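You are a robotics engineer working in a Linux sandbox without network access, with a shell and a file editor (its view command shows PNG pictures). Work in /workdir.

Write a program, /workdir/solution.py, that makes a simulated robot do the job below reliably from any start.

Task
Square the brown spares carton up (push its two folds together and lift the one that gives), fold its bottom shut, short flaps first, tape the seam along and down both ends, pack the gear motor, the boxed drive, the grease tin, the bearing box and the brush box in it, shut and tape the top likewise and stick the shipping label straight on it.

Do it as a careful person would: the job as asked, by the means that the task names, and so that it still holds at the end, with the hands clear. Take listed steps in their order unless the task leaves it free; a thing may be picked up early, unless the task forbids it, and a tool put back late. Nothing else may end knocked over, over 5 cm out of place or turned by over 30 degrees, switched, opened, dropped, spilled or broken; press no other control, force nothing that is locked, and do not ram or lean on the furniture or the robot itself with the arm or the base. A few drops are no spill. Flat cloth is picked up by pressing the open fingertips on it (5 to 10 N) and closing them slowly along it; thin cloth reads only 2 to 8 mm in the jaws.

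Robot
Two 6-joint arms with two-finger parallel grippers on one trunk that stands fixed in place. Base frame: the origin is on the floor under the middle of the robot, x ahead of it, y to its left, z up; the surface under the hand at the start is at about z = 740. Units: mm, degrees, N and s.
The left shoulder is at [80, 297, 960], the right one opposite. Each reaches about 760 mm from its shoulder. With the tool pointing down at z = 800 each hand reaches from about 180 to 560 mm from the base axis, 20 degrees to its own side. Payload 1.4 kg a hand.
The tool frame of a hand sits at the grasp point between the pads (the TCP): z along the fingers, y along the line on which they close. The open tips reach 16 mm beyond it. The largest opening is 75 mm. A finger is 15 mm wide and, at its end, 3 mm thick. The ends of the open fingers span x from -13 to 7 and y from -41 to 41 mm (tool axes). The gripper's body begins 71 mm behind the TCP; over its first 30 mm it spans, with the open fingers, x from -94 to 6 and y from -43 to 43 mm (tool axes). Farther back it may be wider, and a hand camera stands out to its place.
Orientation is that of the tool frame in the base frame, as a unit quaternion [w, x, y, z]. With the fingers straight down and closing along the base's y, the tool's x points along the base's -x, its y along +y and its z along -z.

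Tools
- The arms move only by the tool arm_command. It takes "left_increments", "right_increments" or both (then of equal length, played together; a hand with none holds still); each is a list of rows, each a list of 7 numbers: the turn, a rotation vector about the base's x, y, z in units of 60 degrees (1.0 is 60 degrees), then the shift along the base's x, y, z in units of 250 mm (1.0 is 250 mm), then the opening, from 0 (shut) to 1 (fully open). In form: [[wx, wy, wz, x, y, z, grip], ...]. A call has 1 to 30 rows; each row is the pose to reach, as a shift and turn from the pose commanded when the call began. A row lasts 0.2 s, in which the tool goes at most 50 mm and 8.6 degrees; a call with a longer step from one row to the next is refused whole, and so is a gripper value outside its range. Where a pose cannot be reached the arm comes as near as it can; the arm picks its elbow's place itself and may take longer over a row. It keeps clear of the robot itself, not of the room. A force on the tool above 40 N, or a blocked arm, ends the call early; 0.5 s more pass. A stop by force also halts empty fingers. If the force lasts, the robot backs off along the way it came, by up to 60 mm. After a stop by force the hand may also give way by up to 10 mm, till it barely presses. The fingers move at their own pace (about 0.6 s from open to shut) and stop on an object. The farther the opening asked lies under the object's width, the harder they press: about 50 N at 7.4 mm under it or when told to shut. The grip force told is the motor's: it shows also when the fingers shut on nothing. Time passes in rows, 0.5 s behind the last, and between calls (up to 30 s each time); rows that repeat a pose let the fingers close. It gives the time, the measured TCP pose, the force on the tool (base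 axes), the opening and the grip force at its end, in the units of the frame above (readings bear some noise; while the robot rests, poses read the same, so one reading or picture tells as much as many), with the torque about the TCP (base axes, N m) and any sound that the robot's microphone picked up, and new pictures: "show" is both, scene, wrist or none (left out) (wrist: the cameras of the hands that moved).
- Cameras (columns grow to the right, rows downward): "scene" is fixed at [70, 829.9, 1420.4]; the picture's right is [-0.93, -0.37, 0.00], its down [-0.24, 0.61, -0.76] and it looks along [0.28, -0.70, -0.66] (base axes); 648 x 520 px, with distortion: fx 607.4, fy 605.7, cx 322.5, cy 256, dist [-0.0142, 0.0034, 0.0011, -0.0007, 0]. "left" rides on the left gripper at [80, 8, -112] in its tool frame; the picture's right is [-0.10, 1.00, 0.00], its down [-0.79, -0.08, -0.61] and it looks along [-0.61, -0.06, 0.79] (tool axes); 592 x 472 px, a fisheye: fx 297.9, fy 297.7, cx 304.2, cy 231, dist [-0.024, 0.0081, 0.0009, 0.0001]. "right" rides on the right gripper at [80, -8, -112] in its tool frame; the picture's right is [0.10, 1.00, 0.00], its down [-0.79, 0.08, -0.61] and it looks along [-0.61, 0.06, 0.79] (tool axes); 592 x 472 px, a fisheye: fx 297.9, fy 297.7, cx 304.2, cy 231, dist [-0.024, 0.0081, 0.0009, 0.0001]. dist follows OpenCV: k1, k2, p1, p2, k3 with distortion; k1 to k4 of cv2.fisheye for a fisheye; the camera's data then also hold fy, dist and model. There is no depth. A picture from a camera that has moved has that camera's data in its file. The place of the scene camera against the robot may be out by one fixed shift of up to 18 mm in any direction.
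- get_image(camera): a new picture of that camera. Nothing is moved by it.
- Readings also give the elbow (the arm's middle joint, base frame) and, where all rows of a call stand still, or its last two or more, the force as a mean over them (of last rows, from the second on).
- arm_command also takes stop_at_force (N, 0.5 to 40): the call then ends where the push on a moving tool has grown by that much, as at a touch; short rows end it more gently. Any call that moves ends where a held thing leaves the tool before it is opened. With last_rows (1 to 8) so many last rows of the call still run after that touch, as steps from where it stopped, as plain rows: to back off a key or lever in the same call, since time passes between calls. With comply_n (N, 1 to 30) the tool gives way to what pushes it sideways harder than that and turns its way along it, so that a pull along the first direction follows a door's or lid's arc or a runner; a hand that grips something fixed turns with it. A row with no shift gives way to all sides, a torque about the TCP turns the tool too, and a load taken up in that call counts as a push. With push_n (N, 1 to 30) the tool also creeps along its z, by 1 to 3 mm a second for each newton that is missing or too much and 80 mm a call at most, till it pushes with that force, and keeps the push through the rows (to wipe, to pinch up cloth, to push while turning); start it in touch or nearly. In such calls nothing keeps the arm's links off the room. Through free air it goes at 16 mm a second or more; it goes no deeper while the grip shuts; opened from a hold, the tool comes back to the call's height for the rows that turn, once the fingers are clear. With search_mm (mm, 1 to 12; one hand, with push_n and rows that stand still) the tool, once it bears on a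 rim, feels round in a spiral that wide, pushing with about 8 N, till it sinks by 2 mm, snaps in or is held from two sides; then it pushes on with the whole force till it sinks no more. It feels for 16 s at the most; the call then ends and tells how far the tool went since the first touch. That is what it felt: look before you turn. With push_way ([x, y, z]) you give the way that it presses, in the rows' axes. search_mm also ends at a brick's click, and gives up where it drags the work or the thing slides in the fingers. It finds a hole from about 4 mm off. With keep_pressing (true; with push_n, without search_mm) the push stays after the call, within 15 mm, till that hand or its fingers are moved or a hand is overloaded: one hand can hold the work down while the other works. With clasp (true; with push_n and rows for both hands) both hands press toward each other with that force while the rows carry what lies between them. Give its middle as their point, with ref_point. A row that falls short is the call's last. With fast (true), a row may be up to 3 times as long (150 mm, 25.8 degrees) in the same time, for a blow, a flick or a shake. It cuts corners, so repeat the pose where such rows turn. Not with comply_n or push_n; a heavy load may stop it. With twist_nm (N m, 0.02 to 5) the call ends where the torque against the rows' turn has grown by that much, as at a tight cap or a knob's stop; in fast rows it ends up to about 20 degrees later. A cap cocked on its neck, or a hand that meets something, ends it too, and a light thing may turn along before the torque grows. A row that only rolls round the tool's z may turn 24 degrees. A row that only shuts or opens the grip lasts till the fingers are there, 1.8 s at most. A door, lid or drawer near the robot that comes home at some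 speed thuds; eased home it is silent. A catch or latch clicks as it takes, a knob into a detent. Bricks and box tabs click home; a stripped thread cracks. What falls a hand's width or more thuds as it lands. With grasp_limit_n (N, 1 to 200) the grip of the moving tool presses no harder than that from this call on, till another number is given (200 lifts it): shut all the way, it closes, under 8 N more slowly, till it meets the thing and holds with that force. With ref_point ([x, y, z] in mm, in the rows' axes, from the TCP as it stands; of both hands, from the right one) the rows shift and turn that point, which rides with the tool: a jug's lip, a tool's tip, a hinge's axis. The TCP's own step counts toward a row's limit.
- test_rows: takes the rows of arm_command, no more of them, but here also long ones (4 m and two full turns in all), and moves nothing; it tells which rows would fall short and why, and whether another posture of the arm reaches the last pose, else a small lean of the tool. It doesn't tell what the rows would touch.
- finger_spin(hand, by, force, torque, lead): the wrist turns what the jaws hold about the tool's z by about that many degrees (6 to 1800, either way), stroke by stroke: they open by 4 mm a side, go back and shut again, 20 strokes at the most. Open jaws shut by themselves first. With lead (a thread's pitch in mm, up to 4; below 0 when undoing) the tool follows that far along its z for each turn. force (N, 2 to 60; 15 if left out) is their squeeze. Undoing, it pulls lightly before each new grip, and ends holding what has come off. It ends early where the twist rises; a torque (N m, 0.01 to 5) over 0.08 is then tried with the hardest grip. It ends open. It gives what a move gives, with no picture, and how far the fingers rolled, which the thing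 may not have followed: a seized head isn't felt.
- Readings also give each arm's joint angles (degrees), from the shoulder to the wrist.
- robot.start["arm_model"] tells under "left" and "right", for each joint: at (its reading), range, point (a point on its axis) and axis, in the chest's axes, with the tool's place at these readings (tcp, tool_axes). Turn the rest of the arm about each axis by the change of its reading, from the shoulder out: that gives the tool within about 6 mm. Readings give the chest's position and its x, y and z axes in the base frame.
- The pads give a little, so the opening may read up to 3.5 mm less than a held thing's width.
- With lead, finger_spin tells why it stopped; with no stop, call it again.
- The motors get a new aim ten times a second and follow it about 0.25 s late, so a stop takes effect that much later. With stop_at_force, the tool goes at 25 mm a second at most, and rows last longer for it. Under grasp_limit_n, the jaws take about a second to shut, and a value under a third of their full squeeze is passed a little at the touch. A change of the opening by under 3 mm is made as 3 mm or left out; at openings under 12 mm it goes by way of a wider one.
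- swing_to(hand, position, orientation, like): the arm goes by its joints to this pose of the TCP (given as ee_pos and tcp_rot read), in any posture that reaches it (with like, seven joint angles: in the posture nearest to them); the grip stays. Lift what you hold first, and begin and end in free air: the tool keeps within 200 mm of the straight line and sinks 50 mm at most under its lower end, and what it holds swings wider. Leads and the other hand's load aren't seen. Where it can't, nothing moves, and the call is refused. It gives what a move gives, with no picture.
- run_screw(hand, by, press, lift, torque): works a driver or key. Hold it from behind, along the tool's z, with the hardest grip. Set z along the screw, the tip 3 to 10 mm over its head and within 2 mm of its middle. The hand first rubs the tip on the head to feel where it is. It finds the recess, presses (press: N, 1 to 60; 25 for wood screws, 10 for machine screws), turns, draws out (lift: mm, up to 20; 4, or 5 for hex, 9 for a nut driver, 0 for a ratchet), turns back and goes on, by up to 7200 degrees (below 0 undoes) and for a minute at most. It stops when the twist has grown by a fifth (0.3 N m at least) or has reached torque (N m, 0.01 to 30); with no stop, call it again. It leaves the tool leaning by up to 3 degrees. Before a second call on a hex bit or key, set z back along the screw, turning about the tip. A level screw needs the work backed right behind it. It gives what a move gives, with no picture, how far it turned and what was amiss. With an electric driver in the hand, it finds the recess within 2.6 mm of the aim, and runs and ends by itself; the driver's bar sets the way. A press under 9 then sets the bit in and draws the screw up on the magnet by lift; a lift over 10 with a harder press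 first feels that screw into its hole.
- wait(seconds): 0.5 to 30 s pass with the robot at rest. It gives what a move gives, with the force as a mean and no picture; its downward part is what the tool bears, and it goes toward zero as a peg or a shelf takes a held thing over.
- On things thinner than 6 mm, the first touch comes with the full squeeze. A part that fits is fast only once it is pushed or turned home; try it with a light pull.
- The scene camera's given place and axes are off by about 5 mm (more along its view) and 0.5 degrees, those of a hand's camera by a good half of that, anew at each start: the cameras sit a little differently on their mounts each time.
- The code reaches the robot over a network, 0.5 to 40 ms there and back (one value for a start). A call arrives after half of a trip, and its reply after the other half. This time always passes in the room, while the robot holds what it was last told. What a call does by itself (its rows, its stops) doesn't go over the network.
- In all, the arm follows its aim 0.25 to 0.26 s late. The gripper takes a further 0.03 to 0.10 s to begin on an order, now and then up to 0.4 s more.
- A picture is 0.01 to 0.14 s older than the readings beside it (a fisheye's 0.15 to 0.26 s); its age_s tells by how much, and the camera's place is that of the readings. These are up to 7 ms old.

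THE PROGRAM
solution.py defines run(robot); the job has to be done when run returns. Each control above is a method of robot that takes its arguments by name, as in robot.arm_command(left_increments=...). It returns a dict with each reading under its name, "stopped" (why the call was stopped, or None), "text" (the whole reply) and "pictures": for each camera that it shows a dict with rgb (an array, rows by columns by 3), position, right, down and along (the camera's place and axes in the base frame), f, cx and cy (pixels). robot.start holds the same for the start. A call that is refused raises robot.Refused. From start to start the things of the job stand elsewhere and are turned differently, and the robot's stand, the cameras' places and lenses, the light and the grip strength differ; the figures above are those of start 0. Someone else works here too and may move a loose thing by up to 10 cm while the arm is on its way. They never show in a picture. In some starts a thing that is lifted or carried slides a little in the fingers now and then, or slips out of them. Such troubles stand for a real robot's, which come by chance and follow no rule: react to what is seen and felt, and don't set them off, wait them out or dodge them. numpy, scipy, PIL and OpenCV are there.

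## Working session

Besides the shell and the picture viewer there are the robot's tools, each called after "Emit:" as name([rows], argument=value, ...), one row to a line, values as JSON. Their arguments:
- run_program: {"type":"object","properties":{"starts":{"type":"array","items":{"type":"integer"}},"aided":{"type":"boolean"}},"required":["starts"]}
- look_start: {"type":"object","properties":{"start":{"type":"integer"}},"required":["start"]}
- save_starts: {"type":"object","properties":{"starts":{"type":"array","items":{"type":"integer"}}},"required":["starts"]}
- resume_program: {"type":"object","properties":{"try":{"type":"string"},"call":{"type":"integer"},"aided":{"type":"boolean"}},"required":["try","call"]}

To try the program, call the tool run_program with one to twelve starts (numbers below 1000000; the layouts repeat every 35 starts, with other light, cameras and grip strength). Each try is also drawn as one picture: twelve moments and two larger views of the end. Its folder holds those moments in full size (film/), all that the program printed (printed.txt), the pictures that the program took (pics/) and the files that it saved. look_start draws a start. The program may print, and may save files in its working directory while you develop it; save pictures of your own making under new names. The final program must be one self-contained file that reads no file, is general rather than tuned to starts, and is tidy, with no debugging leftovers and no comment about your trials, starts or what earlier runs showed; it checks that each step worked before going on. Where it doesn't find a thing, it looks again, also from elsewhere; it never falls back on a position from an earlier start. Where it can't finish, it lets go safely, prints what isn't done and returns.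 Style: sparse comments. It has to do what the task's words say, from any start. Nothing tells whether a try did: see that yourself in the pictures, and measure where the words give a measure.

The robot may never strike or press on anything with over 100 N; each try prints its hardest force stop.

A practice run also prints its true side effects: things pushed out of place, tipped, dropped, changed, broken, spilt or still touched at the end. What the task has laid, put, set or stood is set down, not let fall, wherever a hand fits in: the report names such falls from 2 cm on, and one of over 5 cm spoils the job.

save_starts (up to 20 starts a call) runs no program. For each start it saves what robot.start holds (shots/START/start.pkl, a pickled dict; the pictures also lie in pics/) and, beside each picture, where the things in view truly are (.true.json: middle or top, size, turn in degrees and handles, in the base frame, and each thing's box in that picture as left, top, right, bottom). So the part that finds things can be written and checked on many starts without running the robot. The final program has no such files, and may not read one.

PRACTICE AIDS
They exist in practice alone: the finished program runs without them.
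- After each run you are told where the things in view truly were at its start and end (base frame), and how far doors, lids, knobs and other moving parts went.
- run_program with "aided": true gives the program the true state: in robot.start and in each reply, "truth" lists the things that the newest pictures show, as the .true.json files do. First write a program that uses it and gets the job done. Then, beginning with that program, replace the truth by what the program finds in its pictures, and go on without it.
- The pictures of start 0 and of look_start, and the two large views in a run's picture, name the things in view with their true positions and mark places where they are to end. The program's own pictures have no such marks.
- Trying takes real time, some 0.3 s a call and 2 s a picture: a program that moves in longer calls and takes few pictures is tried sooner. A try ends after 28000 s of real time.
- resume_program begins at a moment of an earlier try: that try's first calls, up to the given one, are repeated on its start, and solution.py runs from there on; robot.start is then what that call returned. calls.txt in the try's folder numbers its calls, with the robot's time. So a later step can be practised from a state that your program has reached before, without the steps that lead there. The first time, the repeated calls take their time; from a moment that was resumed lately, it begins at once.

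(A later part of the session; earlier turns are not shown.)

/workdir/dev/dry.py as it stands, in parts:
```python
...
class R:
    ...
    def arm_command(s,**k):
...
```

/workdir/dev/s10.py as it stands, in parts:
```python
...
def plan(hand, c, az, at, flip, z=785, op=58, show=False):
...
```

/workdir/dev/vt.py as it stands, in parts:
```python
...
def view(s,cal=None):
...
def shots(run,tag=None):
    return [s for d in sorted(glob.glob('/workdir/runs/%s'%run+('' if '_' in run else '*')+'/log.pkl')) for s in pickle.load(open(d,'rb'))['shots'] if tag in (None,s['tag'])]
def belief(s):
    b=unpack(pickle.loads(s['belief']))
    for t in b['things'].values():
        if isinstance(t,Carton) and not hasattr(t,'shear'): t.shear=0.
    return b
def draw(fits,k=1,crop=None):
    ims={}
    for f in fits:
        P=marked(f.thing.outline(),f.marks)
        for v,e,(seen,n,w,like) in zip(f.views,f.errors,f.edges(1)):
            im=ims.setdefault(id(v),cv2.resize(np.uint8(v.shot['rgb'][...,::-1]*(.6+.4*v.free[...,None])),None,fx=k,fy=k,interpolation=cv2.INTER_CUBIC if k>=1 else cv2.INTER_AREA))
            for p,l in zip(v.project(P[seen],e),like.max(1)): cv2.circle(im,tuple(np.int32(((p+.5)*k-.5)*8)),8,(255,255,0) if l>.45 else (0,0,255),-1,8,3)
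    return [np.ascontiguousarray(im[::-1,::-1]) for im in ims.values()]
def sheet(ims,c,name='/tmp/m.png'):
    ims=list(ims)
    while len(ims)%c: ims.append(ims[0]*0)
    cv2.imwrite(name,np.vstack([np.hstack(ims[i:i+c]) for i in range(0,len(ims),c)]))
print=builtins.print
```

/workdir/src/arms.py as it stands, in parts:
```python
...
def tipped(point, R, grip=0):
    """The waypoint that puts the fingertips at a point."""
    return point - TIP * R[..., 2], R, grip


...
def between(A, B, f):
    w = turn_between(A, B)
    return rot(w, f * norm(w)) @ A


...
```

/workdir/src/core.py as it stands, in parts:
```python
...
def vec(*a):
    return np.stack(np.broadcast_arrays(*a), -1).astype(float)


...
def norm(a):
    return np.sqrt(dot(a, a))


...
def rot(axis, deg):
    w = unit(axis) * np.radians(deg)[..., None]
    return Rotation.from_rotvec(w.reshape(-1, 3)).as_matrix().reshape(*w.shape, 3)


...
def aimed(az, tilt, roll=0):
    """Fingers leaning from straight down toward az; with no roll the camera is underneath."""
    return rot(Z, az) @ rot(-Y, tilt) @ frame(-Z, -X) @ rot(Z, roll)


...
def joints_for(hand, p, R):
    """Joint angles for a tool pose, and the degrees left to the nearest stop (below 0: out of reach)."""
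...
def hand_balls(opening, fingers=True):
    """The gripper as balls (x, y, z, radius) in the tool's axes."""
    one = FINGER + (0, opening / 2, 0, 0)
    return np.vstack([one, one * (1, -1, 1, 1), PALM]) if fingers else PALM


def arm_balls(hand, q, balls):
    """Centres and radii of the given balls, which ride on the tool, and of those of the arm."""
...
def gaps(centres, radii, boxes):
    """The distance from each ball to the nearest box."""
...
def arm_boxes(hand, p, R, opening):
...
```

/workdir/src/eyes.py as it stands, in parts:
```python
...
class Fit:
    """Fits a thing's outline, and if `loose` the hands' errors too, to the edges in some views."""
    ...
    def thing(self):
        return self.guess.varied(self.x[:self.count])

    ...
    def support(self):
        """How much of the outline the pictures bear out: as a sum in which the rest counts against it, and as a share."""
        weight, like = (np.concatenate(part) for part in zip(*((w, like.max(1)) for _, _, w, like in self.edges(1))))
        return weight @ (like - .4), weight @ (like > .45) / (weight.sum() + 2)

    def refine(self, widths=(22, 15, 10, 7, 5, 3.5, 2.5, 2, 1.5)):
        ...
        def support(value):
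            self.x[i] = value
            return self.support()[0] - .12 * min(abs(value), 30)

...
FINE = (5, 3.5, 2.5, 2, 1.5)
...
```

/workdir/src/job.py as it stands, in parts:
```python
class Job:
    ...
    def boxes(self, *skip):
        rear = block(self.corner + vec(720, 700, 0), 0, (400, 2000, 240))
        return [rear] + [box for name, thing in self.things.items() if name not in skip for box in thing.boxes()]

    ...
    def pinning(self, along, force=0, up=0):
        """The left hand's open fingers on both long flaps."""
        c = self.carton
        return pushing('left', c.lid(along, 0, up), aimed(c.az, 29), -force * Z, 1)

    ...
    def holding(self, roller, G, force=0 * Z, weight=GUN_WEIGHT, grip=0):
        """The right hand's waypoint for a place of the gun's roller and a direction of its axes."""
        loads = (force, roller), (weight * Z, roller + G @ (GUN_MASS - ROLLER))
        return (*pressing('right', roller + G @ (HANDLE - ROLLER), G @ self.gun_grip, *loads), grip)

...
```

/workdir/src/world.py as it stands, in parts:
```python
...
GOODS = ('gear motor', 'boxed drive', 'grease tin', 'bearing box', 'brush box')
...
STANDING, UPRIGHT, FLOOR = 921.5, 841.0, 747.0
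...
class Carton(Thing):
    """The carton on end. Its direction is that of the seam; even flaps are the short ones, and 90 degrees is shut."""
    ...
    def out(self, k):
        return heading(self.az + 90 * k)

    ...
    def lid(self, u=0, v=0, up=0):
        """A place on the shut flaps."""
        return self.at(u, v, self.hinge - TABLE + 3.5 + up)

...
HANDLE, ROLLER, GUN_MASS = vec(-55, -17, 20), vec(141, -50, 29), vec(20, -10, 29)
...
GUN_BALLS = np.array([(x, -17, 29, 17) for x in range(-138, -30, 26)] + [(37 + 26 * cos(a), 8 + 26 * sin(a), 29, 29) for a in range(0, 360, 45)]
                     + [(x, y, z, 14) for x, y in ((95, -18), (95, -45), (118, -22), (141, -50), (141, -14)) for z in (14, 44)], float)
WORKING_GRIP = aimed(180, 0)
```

```bash
cd /workdir; cat > /tmp/t1.py <<'E'
exec(open('/workdir/dev/vt.py').read())
class J(Job):
    def __init__(s): s.gun_grip=WORKING_GRIP
j=J()
def test(cx,cy,az,hinge,plan,stop=(20,13,12)):
    c=Carton((cx,cy),az,hinge,(90,)*4); j.things={'carton':c}; A=rot(Z,az)
    def at(along, up, tilt, push=0, press=0):
        G = A @ rot(-Y, tilt) @ np.column_stack([-Z, X, -Y])
        return j.holding(c.lid(along, 0, up), G, A @ vec(push, 0, -press)),c.lid(along,0,up)+(GUN_BALLS[:,:3]-ROLLER)@G.T
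    def clear(L,Rr,gun):
        q,room=joints_for('left',*L[:2]); cen,rad=arm_balls('left',q,hand_balls(75*L[2]))
        return gaps(cen,rad,arm_boxes('right',Rr[0],Rr[1],22)).min(),(norm(cen[:,None]-gun)-rad[:,None]-GUN_BALLS[:,3]).min(),room,gaps(cen,rad,c.boxes()).min()
    Rr,gun=at(*stop,0,7); W=plan(c,A); out=[]
    for a,b in zip(W,W[1:]):
        out.append(np.min([clear((a[0]+f*(b[0]-a[0]),between(a[1],b[1],f),a[2]+f*(b[2]-a[2])),Rr,gun) for f in np.linspace(0,1,8)],0))
    return np.array(out)
def old(c,A):
    held,R,_=j.pinning(-85); return [j.pinning(-85,14),(held,R,1),(held+25*Z,R,1),(held+35*Z+150*A[:,1],R,0),tipped(c.lid(40,150,40),aimed(c.az-45,45))]
def new(lean,up,back,d=0):
  def f(c,A):
    held,R,_=j.pinning(-85); return [j.pinning(-85,14),(held,R,1),tipped(c.lid(-85-back,10,up),aimed(c.az+d,lean),1),tipped(c.lid(-85-back,150,35),aimed(c.az+d,lean),0),tipped(c.lid(40,150,40),aimed(c.az-45,45))]
  return f
for nm,pl,st in (('old',old,(20,13,12)),('old30',old,(30,13,12)),('40',new(40,22,5),(20,13,12)),('40,-10',new(40,22,5,-10),(20,13,12)),('45',new(45,22,10),(20,13,12))):
  for h,a0 in ((STANDING,-20),(UPRIGHT,-28)):
    r=np.min([test(405+dx,dy,a0+da,h,pl,st) for dx in (-20,30) for dy in (-25,40) for da in (-8,8)],0); print(nm,h,*np.round(r))
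E
python3 /tmp/t1.py
```

```text
old 921.5 [10. 37. 35. -8.] [ 6. 32. 32. -1.] [ 6. 31. 32. 24.] [85. 91. 19. 73.]
old 841.0 [ 9. 35. 39. -7.] [ 4. 30. 41. -1.] [ 4. 30. 41. 24.] [87. 91. 18. 73.]
old30 921.5 [20. 46. 35. -8.] [16. 41. 32. -1.] [16. 41. 32. 24.] [87. 94. 19. 73.]
old30 841.0 [19. 45. 39. -7.] [14. 40. 41. -1.] [14. 40. 41. 24.] [89. 94. 18. 73.]
40 921.5 [10. 37. 35. -8.] [10. 37. 35. -1.] [51. 60. 40. 20.] [90. 93. 19. 72.]
40 841.0 [ 9. 35. 39. -7.] [ 9. 35. 31. -1.] [51. 60. 29. 20.] [91. 93. 18. 72.]
40,-10 921.5 [10. 37. 35. -8.] [10. 37. 35. -1.] [54. 66. 42. 20.] [91. 94. 19. 73.]
40,-10 841.0 [ 9. 35. 39. -7.] [ 9. 35. 32. -1.] [55. 66. 29. 20.] [93. 94. 18. 73.]
45 921.5 [10. 37. 35. -8.] [10. 37. 35. -1.] [61. 74. 37. 20.] [91. 94. 19. 72.]
45 841.0 [ 9. 35. 39. -7.] [ 9. 35. 25. -1.] [60. 74. 23. 20.] [93. 94. 18. 72.]
```

```bash
cd /workdir; grep -rh "out of reach" runs/*/printed.txt | cut -c1-420 | sed 's/[0-9.]\+/N/g' | sort | uniq -c | sort -rn | head -12; grep -rh "out of reach" runs/*/printed.txt | awk 'length>200' | head -4 | cut -c1-600
```

```text
      6    >> N right hand out of reach, approached as far as the arm can: row N (row N: the arm would meet the other arm; short by N mm and N degrees)
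      6    >> N left hand out of reach, approached as far as the arm can: row N (row N: the arm would meet the other arm; short by N mm and N degrees)
      3    >> N left hand out of reach, approached as far as the arm can: ro  the arm would meet the robot's body; short by N mm and N degrees)
      3    >> N left hand out of reach, approached as fa  row N (row N: joint N at its end (N is at the shoulder); short by N mm and N degrees)
      2    >> N right hand out of reach, approached as far as the arm can: r N: the arm would meet the other arm; short by N mm and N degrees)
      2    >> N left hand out of reach, approached as far as the arm can: row N (row N: joint N at its end (N is at the shoulder); short by N mm and N degrees)
      1    >> N right hand out of reach, approached as far as the arm can: r  N: the arm would meet the other arm; short by N mm and N degrees)
      1    >> N left hand out of reach, approached as far as the arm can: ro the arm would meet the robot's body; short by N mm and N degrees)
```

```bash
cd /workdir/runs; sed -n '/\[12\]/,$p' 103_start0/log.txt | cut -c1-330; sed -n '/\[24\]/,$p' 103_start1/log.txt | cut -c1-230
```

```text
[12] spread the short flaps t=404
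  bend [25. -0.] 20.7
  bend [25. -0.] 20.3
  ~ splayed c[390.  -1. 793.] az91 tip180 lean-0 w[90.7] lb=89 lt=-73 rb=89 rt=-73 l[ 2.  1. -1.] r[ 5. -3.  2.]
  settle [-3.5  1.1];    fit carton 0.97;  seen moved [5. 1.] 0 cart(-3,2,0) sh-1 [-35.  -0. -37.  -0.] | c[389.  -1. 792.] az91 tip180 lean0 w[90.7] lb=89 lt=-35 rt=-35
[13] pack the gear motor t=425
  plan right -3.1 [ 39.   28.8  11.    6.4 960. ] [-6.4  0.  -6.6  3.3  6.7  0.2 -8.7 -0.1  0.4 34.9  6.6  0. ]
  settle [ 0.7 -0. ];    find gear motor 0.49 0.61;  spot moved [ -0. -10.] -2 gear(-14,3,-2)
  settle [0.8 1.4];    find gear motor 0.42 0.59;  spot moved [-1. -0.] -1 gear(-15,2,-3)
  lifted 39.8 [-1.2 -0.8 -6.6]
  down [-2.3  3.1  5.6]
  settle [-0.4 -0.5];    fit carton 0.93;  seen moved [1. 2.] 0 cart(-2,4,0) sh-0 [-35.   1. -37.  -1.] | c[389.  -1. 792.] az91 tip180 lean0 w[90.7] lb=89 lt=-35 rb=89 rt=-35
     gear motor [ 32. -44.  27.] -172.0 plan [ 35. -55.] {'tilt': 0}
[14] pack the boxed drive t=460
  plan left -3.3 [42.2 16.6 11.  11.6  6.5] [-20.9   0.2  -7.3  -0.7  -7.4   0.    8.3  -0.2  -0.   10.4 -10.5   0. ]
  settle [0.4 1.7];  spot moved [ 4. -5.] 0 boxe(-6,6,0)
  settle [0.6 0.4];  spot moved [ 1. -1.] 0 boxe(-5,5,0)
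  lifted 49.2 [-0.8 -1.6 -4.1]
  down [-3.3 -1.7  0.1]
  settle [0.1 1. ];    fit carton 0.97;  seen moved [ 3. -3.] 0 cart(1,2,0) sh-0 [-38.   0. -37.  -1.] | c[389.  -1. 792.] az91 tip180 lean-0 w[90.7] lb=89 lt=-35 rb=89 rt=-35
     boxed drive [26. 55. 23.] 174.0 plan [31. 57.] {'tilt': 0}
[15] pack the grease tin t=496
  plan right -8.7 [35.8 22.   6.2 16.3  5. ] [-9.  -0.   2.2  1.9 -1.1  1.4  8.4  0.1  0.3 34.7 24.3  3.6]
  settle [-0.3  0.5];    find grease tin 0.80 0.00;  spot moved [ 2. -5.] 0 grea(-5,-2,0)
  settle [-0.3  0.2];    find grease tin 0.40 0.00;  UNSPOTTED moved [0. 0.] 0 grea(-5,-2,0)
AGAIN t=507 pack the grease tin the grease tin has moved ['pack:1768', 'carry:1747', 'confirm:1026']
  settle [0.5 1.3];    fit carton 0.96;  seen moved [-2.  1.] 0 cart(-1,3,0) sh-0 [-37.   0. -37.  -1.] | c[389.  -1. 792.] az91 tip180 lean0 w[90.7] lb=89 lt=-35 rt=-35
     boxed drive [26. 55. 23.] 174.0 plan [28. 60.] {'tilt': 0}
FAILED pack the grease tin no clear way for the left hand ['attempt:1814', 'look_again:1794', 'find_again:1029']
offsets [-0.   0.2  0.6 -0.3  0.8 -2.9  1.1 -1.9  0.3] [-1.2  0.5  0.3  0.9 -2.6 -2.8  0.6  3.3 -0. ]
wall {'arm_command': 684, 'get_image': 100, 'wait': 47} cpu 50
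[24] stick the label on t=1343
  label [48.  1.] 18.5
  settle [-0.1 -1.3];  spot moved [-5. 13.] 1 labe(-18,22,2)
  settle [-0.   0.1];  spot moved [ 1. -1.] 0 labe(-17,21,1)
    fit carton 0.85;  seen moved [-2.  2.] 0 cart(-5,9,1) sh-0 [90. 90. 90. 94.] | c[390.  -1. 792.] az-33 tip180 lean-0 w[89.9] bt=90 ft=90 lt=90 rt=90
    label [ 27.1  29.3 191. ] -0.5818929062764155 [887.0, 974.0]
  settle [ 0.1 -0.2];    fit carton 0.86;  seen moved [2. 0.] 0 cart(-3,9,1) sh0 [98. 95. 84. 92.] | c[390.  -1. 792.] az-33 tip180 lean0 w[89.9] bt=90 ft=90 lt=90 rt=90
    label [  5.9  29.4 105. ] -0.7601745706601335 [844.0, 845.0]
[25] rub the label down t=1380
[26] put the gun back t=1418
  settle [-0.2  0.6];  spot moved [-3. -2.] 0 tape(2,-1,1)
  ~ gripped gun in hand: centre [0.2 0.2 1.2] handle [-0.9  2.6  1.3] 21.8 53.7
   >> 1435 stopped in row 9 (right hand): the held thing left the tool;  the commanded pose is now the measured one
AGAIN t=1435 put the gun back stopped in row 9 (right hand): the held thing left the tool; the commanded pose is now the measured one ['return_gun:1482', 'put_gun:1362', 'travel:933']
  settle [-0.1  0.2];    fit carton 0.88;  seen moved [-5.  3.] 0 cart(-2,8,1) sh1 [83. 97. 85. 94.] | c[384.   3. 792.] az-33 tip180 lean0 w[89.9] bt=90 ft=90 lt=90 rt=90
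  settle [-0.  0.];  spot moved [ -57. -144.] 2 tape(4,10,3)
  settle [0.2 0.4];  spot moved [ -3. -10.] -2 tape(2,-1,1)
  ~ gripped gun in hand: centre [-0.3  0.4  2.4] handle [-0.5  2.   2.3] 21.8 53.9
  settle [-0. -1.];  spot moved [-0. -1.] 1 tape(-3,6,1)
[27] clear the hands t=1488
offsets [-1.1  0.5  1.1  1.   1.3 -2.   0.6  0.7  0.8] [ 0.6  0.2  0.8 -1.7 -0.1  0.6 -0.8  0.4  0.2]
wall {'arm_command': 2308, 'get_image': 237, 'wait': 89} cpu 100
```

```bash
cd /workdir; cat > /tmp/t2.py <<'E'
exec(open('/workdir/dev/vt.py').read())
S=[s for s in shots('103_start0') if s['tag']=='confirm/carry']
ims=[]
for s in S:
    b=belief(s); v=view(s); name=[g for g in GOODS if g in b['things']][0]; old=b['things'][name]
    oth=[x for k,t in b['things'].items() if k!=name for x in t.boxes()]
    f=Fit([v],old,(30,30,15),True,oth).refine((15,10,7)+FINE); print(name,f.support(),f.thing.centre-old.centre,f.errors)
    ims+=draw([f],.85)
    if name=='grease tin': ims+= [cv2.resize(np.uint8(np.dstack([v.colours['any'],v.colours['tin'],v.colours['dark']])*255)[::-1,::-1],None,fx=.85,fy=.85)]
sheet(ims[:2]+ims[4:],3)
E
python3 /tmp/t2.py
```

```text
gear motor (np.float64(3.3137013946454403), np.float64(0.4930405726377777)) [ -0.  -10.2   0. ] [[ 0.  -0.   0.  -0.1  0.1  1.9]]
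gear motor (np.float64(0.1724329817436674), np.float64(0.41858237027244405)) [-0.8 -0.2  0. ] [[-0.   0.  -0.  -0.  -0.   0.5]]
boxed drive (np.float64(35.39521230020053), np.float64(0.9712511540767802)) [ 4.3 -5.5  0. ] [[-0.2 -0.  -0.  -0.2 -0.3 -6.1]]
boxed drive (np.float64(35.06889435158782), np.float64(0.9710887776362237)) [ 1.1 -0.7  0. ] [[-0.3 -0.1 -0.   0.2 -0.3 -5. ]]
grease tin (np.float64(20.95419007211996), np.float64(0.7985150342421306)) [ 2.4 -5.3  0. ] [[-0.4 -0.1 -0.1 -0.2 -0.   4.6]]
grease tin (np.float64(5.146173956163578), np.float64(0.4014056324525574)) [-0.5 -1.2  0. ] [[-0.1  0.  -0.  -0.1 -0.1  2.9]]
```

View /tmp/m.png

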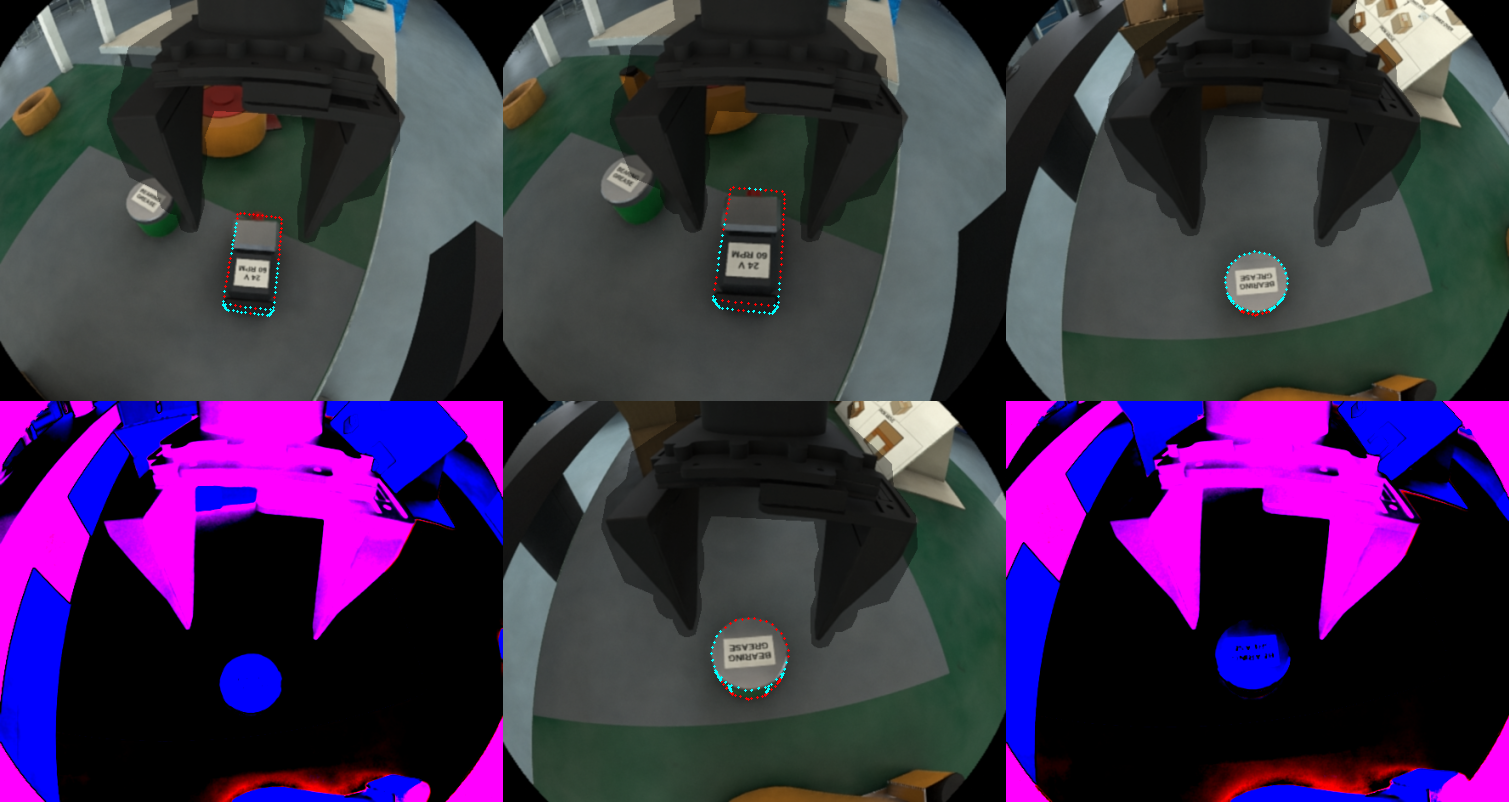

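```bash
cd /workdir; ls data dev; cat dev/survey.py; ls /tmp/*.py | tr '\n' ' '
```

```text
data:
corners.json
errs
survey0.pkl
survey1.pkl
survey10.pkl
survey11.pkl
survey12.pkl
survey2.pkl
survey3.pkl
survey4.pkl
survey6.pkl
survey7.pkl
survey8.pkl
survey9.pkl

dev:
L.py
camerr.py
cart.py
dry.py
dryall.sh
drypatch.py
e1.py
e10.py
e11.py
e12.py
e13.py
e14.py
e15.py
e16.py
e17.py
e18.py
e19.py
e2.py
e20.py
e21.py
e22.py
e23.py
e24.py
e3.py
e4.py
e5.py
e6.py
e7.py
e8.py
e9.py
errs.py
flex.py
flip.py
fold.py
geo.py
gunlib.py
kin.py
lay.py
lib0.py
mk.sh
mont.py
opt.py
optl.py
ortho.py
plan.py
pr.sh
rect.py
replay.py
resume.py
rs.py
s1.py
s10.py
s11.py
s12.py
s13.py
s14.py
s2.py
s3.py
s4.py
s5.py
s6.py
s7.py
s8.py
s9.py
sh.py
shape.py
sil.py
sq.py
sub.py
survey.py
t1.py
top.py
trk.py
vt.py
x1.py
x2.py
# collects the survey truth and pictures of the runs into data/
import glob,pickle,re
for d in sorted(glob.glob('/workdir/runs/*')):
    if int(d.split('/')[-1][:3])<96: continue
    try: L=[s for s in pickle.load(open(d+'/log.pkl','rb'))['shots'] if s['tag'] in ('look round','survey/survey')]
    except Exception: continue
    if L: pickle.dump(L,open('/workdir/data/survey%d.pkl'%(int(d.split('start')[-1])%35),'wb'))
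/tmp/a.py /tmp/b.py /tmp/c.py /tmp/d.py /tmp/e.py /tmp/f.py /tmp/g.py /tmp/h.py /tmp/ld.py /tmp/lib.py /tmp/r.py /tmp/t.py /tmp/t1.py /tmp/t2.py /tmp/u.py /tmp/x.py /tmp/z.py 
```

```bash
cd /workdir; cat > solution.py <<'E'
def run(robot):
    def go(rows):
        r = robot.arm_command(right_increments=rows)
        print(r['right_ee_pos'], [(k, v) for k, v in r.items() if 'reach' in k or 'short' in k], r['stopped'])
    print(robot.start['right_ee_pos'])
    go([[0, 0, 0, .16 * k, 0, 0, 1] for k in list(range(1, 13)) + list(range(11, -1, -1))])
    go([[0, 0, 0, .16 * k, 0, 0, 1] for k in range(1, 13)])
    go([[0, 0, 0, 0, 0, 0, 1]] * 2)
    go([[0, 0, 0, -.16 * k, 0, 0, 1] for k in range(1, 7)])
E
```

```text
(no output)
```

Emit:
run_program(starts=[0], aided=true)

```text
start 0: the program ran to its end; ended at 5 s after 4 calls; force stops 0; side effects: none; picture: runs/104_start0/film.png
truly, at the start (base frame, mm): brown spares carton middle [306.0, 88.0, 742.0], turned -78.0 degrees; gear motor middle [311.0, -376.0, 760.0], turned 22.0 degrees; brown spares carton inside top [262.0, 80.0, 823.0], turned -78.0 degrees; boxed drive middle [294.0, 433.0, 756.0], turned -154.0 degrees; grease tin middle [425.0, -377.0, 760.0], turned 178.0 degrees; bearing box middle [464.0, 373.0, 754.0], turned 94.0 degrees; brush box middle [532.0, 153.0, 751.0], turned 51.0 degrees; shipping label middle [555.0, 337.0, 815.0], turned -98.0 degrees; brown spares carton left wall middle [299.0, 123.0, 748.0], turned to 2.0 degrees (shut 90.0, open 0.0); brown spares carton left top flap middle [384.0, 140.0, 748.0], turned to 0.0 degrees (shut 90.0, open 0.0); brown spares carton left bottom flap middle [213.0, 105.0, 748.0], turned to 0.0 degrees (shut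 90.0, open 0.0); brown spares carton front top flap middle [395.0, 107.0, 742.0], turned to 0.0 degrees (shut 90.0, open 0.0); brown spares carton front bottom flap middle [216.0, 70.0, 742.0], turned to 0.0 degrees (shut 90.0, open 0.0); red tape gun middle [453.0, -222.0, 769.0], turned 10.0 degrees; label feeder middle [581.0, 334.0, 777.0], turned -98.0 degrees; brown spares carton right bottom flap middle [259.0, -120.0, 745.0], turned to -0.0 degrees (shut 90.0, open 0.0)
truly, at the end (base frame, mm): brown spares carton middle [306.0, 88.0, 742.0], turned -78.0 degrees; gear motor middle [311.0, -376.0, 760.0], turned 22.0 degrees; brown spares carton inside top [262.0, 80.0, 823.0], turned -78.0 degrees; boxed drive middle [294.0, 433.0, 756.0], turned -154.0 degrees; grease tin middle [425.0, -377.0, 760.0], turned 178.0 degrees; bearing box middle [464.0, 373.0, 754.0], turned 94.0 degrees; brush box middle [532.0, 153.0, 751.0], turned 51.0 degrees; shipping label middle [555.0, 337.0, 815.0], turned -98.0 degrees; brown spares carton left wall middle [299.0, 123.0, 748.0], turned to 2.0 degrees (shut 90.0, open 0.0); brown spares carton left top flap middle [384.0, 140.0, 748.0], turned to 0.0 degrees (shut 90.0, open 0.0); brown spares carton left bottom flap middle [213.0, 105.0, 748.0], turned to 0.0 degrees (shut 90.0, open 0.0); brown spares carton front top flap middle [395.0, 107.0, 742.0], turned to 0.0 degrees (shut 90.0, open 0.0); brown spares carton front bottom flap middle [216.0, 70.0, 742.0], turned to 0.0 degrees (shut 90.0, open 0.0); label feeder middle [581.0, 334.0, 777.0], turned -98.0 degrees; brown spares carton right bottom flap middle [259.0, -120.0, 745.0], turned to -0.0 degrees (shut 90.0, open 0.0); red tape gun middle [453.0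, -222.0, 769.0], turned 10.0 degrees
truly, parts that move: brown spares carton left wall turns from 90 (shut) to 0 (open) degrees: 2 at the start, 2 to 2 on the way, 2 at the end; brown spares carton left top flap turns from 90 (shut) to 0 (open) degrees: 0 at the start, 0 to 0 on the way, 0 at the end; brown spares carton left bottom flap turns from 90 (shut) to 0 (open) degrees: 0 at the start, 0 to 0 on the way, 0 at the end; brown spares carton front top flap turns from 90 (shut) to 0 (open) degrees: 0 at the start, 0 to 0 on the way, 0 at the end; brown spares carton front bottom flap turns from 90 (shut) to 0 (open) degrees: 0 at the start, 0 to 0 on the way, 0 at the end; brown spares carton right bottom flap turns from 90 (shut) to 0 (open) degrees: -0 at the start, -0 to -0 on the way, -0 at the end; brown spares carton back wall turns from 90 (shut) to 0 (open) degrees: 178 at the start, 178 to 178 on the way, 178 at the end
[292.3, -409.6, 952.1]
[463.9, -411.4, 951.1] [('right hand out of reach, approached as far as the arm can', 'row 5 (row 5: joint 4 at its end (1 is at the shoulder); short by 31.0 mm and 0.0 degrees)')] None
[466.5, -410.4, 951.3] [('right hand out of reach, approached as far as the arm can', 'row 1 (row 1: joint 4 at its end (1 is at the shoulder); short by 37.0 mm and 0.0 degrees)')] None
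[466.7, -410.4, 951.3] [] None
[225.0, -409.3, 950.0] [] None
```

```bash
cd /workdir; cat > solution.py <<'E'
def run(robot):
    def show(r):
        print(r['time_s'], r['left_ee_pos'], r['right_ee_pos'], r['right_joint angles'], [v for k, v in r.items() if 'reach' in k or 'short' in k], r['stopped']); return r
    show(dict(robot.start, stopped=None))
    r = show(robot.arm_command(right_increments=[[0, 0, 0, .16 * k, 0, 0, 1] for k in range(1, 13)], left_increments=[[0, 0, 0, 0, 0, .02 * k, 1] for k in range(1, 13)]))
    for h in ('right', 'left'):
        try: r = show(robot.swing_to(hand=h, position=r[h + '_ee_pos'], orientation=r[h + '_tcp_rot'], like=r[h + '_joint angles']))
        except robot.Refused as e: print(e)
    show(robot.arm_command(right_increments=[[0, 0, 0, -.16 * k, 0, 0, 1] for k in range(1, 7)]))
E
```

```text
(no output)
```

Emit:
run_program(starts=[0], aided=true)

```text
start 0: the program ran to its end; ended at 5 s after 4 calls; force stops 0; side effects: none; picture: runs/105_start0/film.png
truly, at the start (base frame, mm): brown spares carton middle [306.0, 88.0, 742.0], turned -78.0 degrees; gear motor middle [311.0, -376.0, 760.0], turned 22.0 degrees; brown spares carton inside top [262.0, 80.0, 823.0], turned -78.0 degrees; boxed drive middle [294.0, 433.0, 756.0], turned -154.0 degrees; grease tin middle [425.0, -377.0, 760.0], turned 178.0 degrees; bearing box middle [464.0, 373.0, 754.0], turned 94.0 degrees; brush box middle [532.0, 153.0, 751.0], turned 51.0 degrees; shipping label middle [555.0, 337.0, 815.0], turned -98.0 degrees; brown spares carton left wall middle [299.0, 123.0, 748.0], turned to 2.0 degrees (shut 90.0, open 0.0); brown spares carton left top flap middle [384.0, 140.0, 748.0], turned to 0.0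 degrees (shut 90.0, open 0.0); brown spares carton left bottom flap middle [213.0, 105.0, 748.0], turned to 0.0 degrees (shut 90.0, open 0.0); brown spares carton front top flap middle [395.0, 107.0, 742.0], turned to 0.0 degrees (shut 90.0, open 0.0); brown spares carton front bottom flap middle [216.0, 70.0, 742.0], turned to 0.0 degrees (shut 90.0, open 0.0); red tape gun middle [453.0, -222.0, 769.0], turned 10.0 degrees; label feeder middle [581.0, 334.0, 777.0], turned -98.0 degrees; brown spares carton right bottom flap middle [259.0, -120.0, 745.0], turned to -0.0 degrees (shut 90.0, open 0.0)
truly, at the end (base frame, mm): brown spares carton middle [306.0, 88.0, 742.0], turned -78.0 degrees; gear motor middle [311.0, -376.0, 760.0], turned 22.0 degrees; brown spares carton inside top [262.0, 80.0, 823.0], turned -78.0 degrees; boxed drive middle [294.0, 433.0, 756.0], turned -154.0 degrees; grease tin middle [425.0, -377.0, 760.0], turned 178.0 degrees; bearing box middle [464.0, 373.0, 754.0], turned 94.0 degrees; brush box middle [532.0, 153.0, 751.0], turned 51.0 degrees; shipping label middle [555.0, 337.0, 815.0], turned -98.0 degrees; brown spares carton left wall middle [299.0, 123.0, 748.0], turned to 2.0 degrees (shut 90.0, open 0.0); brown spares carton left top flap middle [384.0, 140.0, 748.0], turned to 0.0 degrees (shut 90.0, open 0.0); brown spares carton left bottom flap middle [213.0, 105.0, 748.0], turned to 0.0 degrees (shut 90.0, open 0.0); brown spares carton front top flap middle [395.0, 107.0, 742.0], turned to 0.0 degrees (shut 90.0, open 0.0); brown spares carton front bottom flap middle [216.0, 70.0, 742.0], turned to 0.0 degrees (shut 90.0, open 0.0); label feeder middle [581.0, 334.0, 777.0], turned -98.0 degrees; brown spares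 carton right bottom flap middle [259.0, -120.0, 745.0], turned to -0.0 degrees (shut 90.0, open 0.0); red tape gun middle [453.0, -222.0, 769.0], turned 10.0 degrees
truly, parts that move: brown spares carton left wall turns from 90 (shut) to 0 (open) degrees: 2 at the start, 2 to 2 on the way, 2 at the end; brown spares carton left top flap turns from 90 (shut) to 0 (open) degrees: 0 at the start, 0 to 0 on the way, 0 at the end; brown spares carton left bottom flap turns from 90 (shut) to 0 (open) degrees: 0 at the start, 0 to 0 on the way, 0 at the end; brown spares carton front top flap turns from 90 (shut) to 0 (open) degrees: 0 at the start, 0 to 0 on the way, 0 at the end; brown spares carton front bottom flap turns from 90 (shut) to 0 (open) degrees: 0 at the start, 0 to 0 on the way, 0 at the end; brown spares carton right bottom flap turns from 90 (shut) to 0 (open) degrees: -0 at the start, -0 to -0 on the way, -0 at the end; brown spares carton right top flap turns from 90 (shut) to 0 (open) degrees: -0 at the start, -0 to -0 on the way, -0 at the end
0.0 [304.1, 251.7, 954.5] [292.3, -409.6, 952.1] [-21.2, 6.1, 0.0, 104.6, 69.5, 90.8, -21.1] [] None
1.6 [303.9, 252.1, 977.5] [464.6, -411.5, 952.4] [-13.7, 46.5, 0.0, 45.4, 87.2, 90.7, -13.6] ['row 5 (row 5: joint 4 at its end (1 is at the shoulder); short by 31.0 mm and 0.0 degrees)'] None
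2.3 [304.0, 251.9, 977.5] [464.8, -411.7, 950.7] [-13.7, 46.5, 0.0, 45.8, 86.8, 90.8, -13.5] [] None
3.0 [304.2, 252.0, 977.3] [464.6, -411.3, 951.0] [-13.7, 46.5, 0.0, 45.8, 86.9, 90.7, -13.5] [] None
4.8 [304.1, 252.0, 977.3] [225.3, -412.2, 952.8] [-27.6, -8.0, 0.0, 118.1, 69.0, 91.0, -27.4] [] None
```

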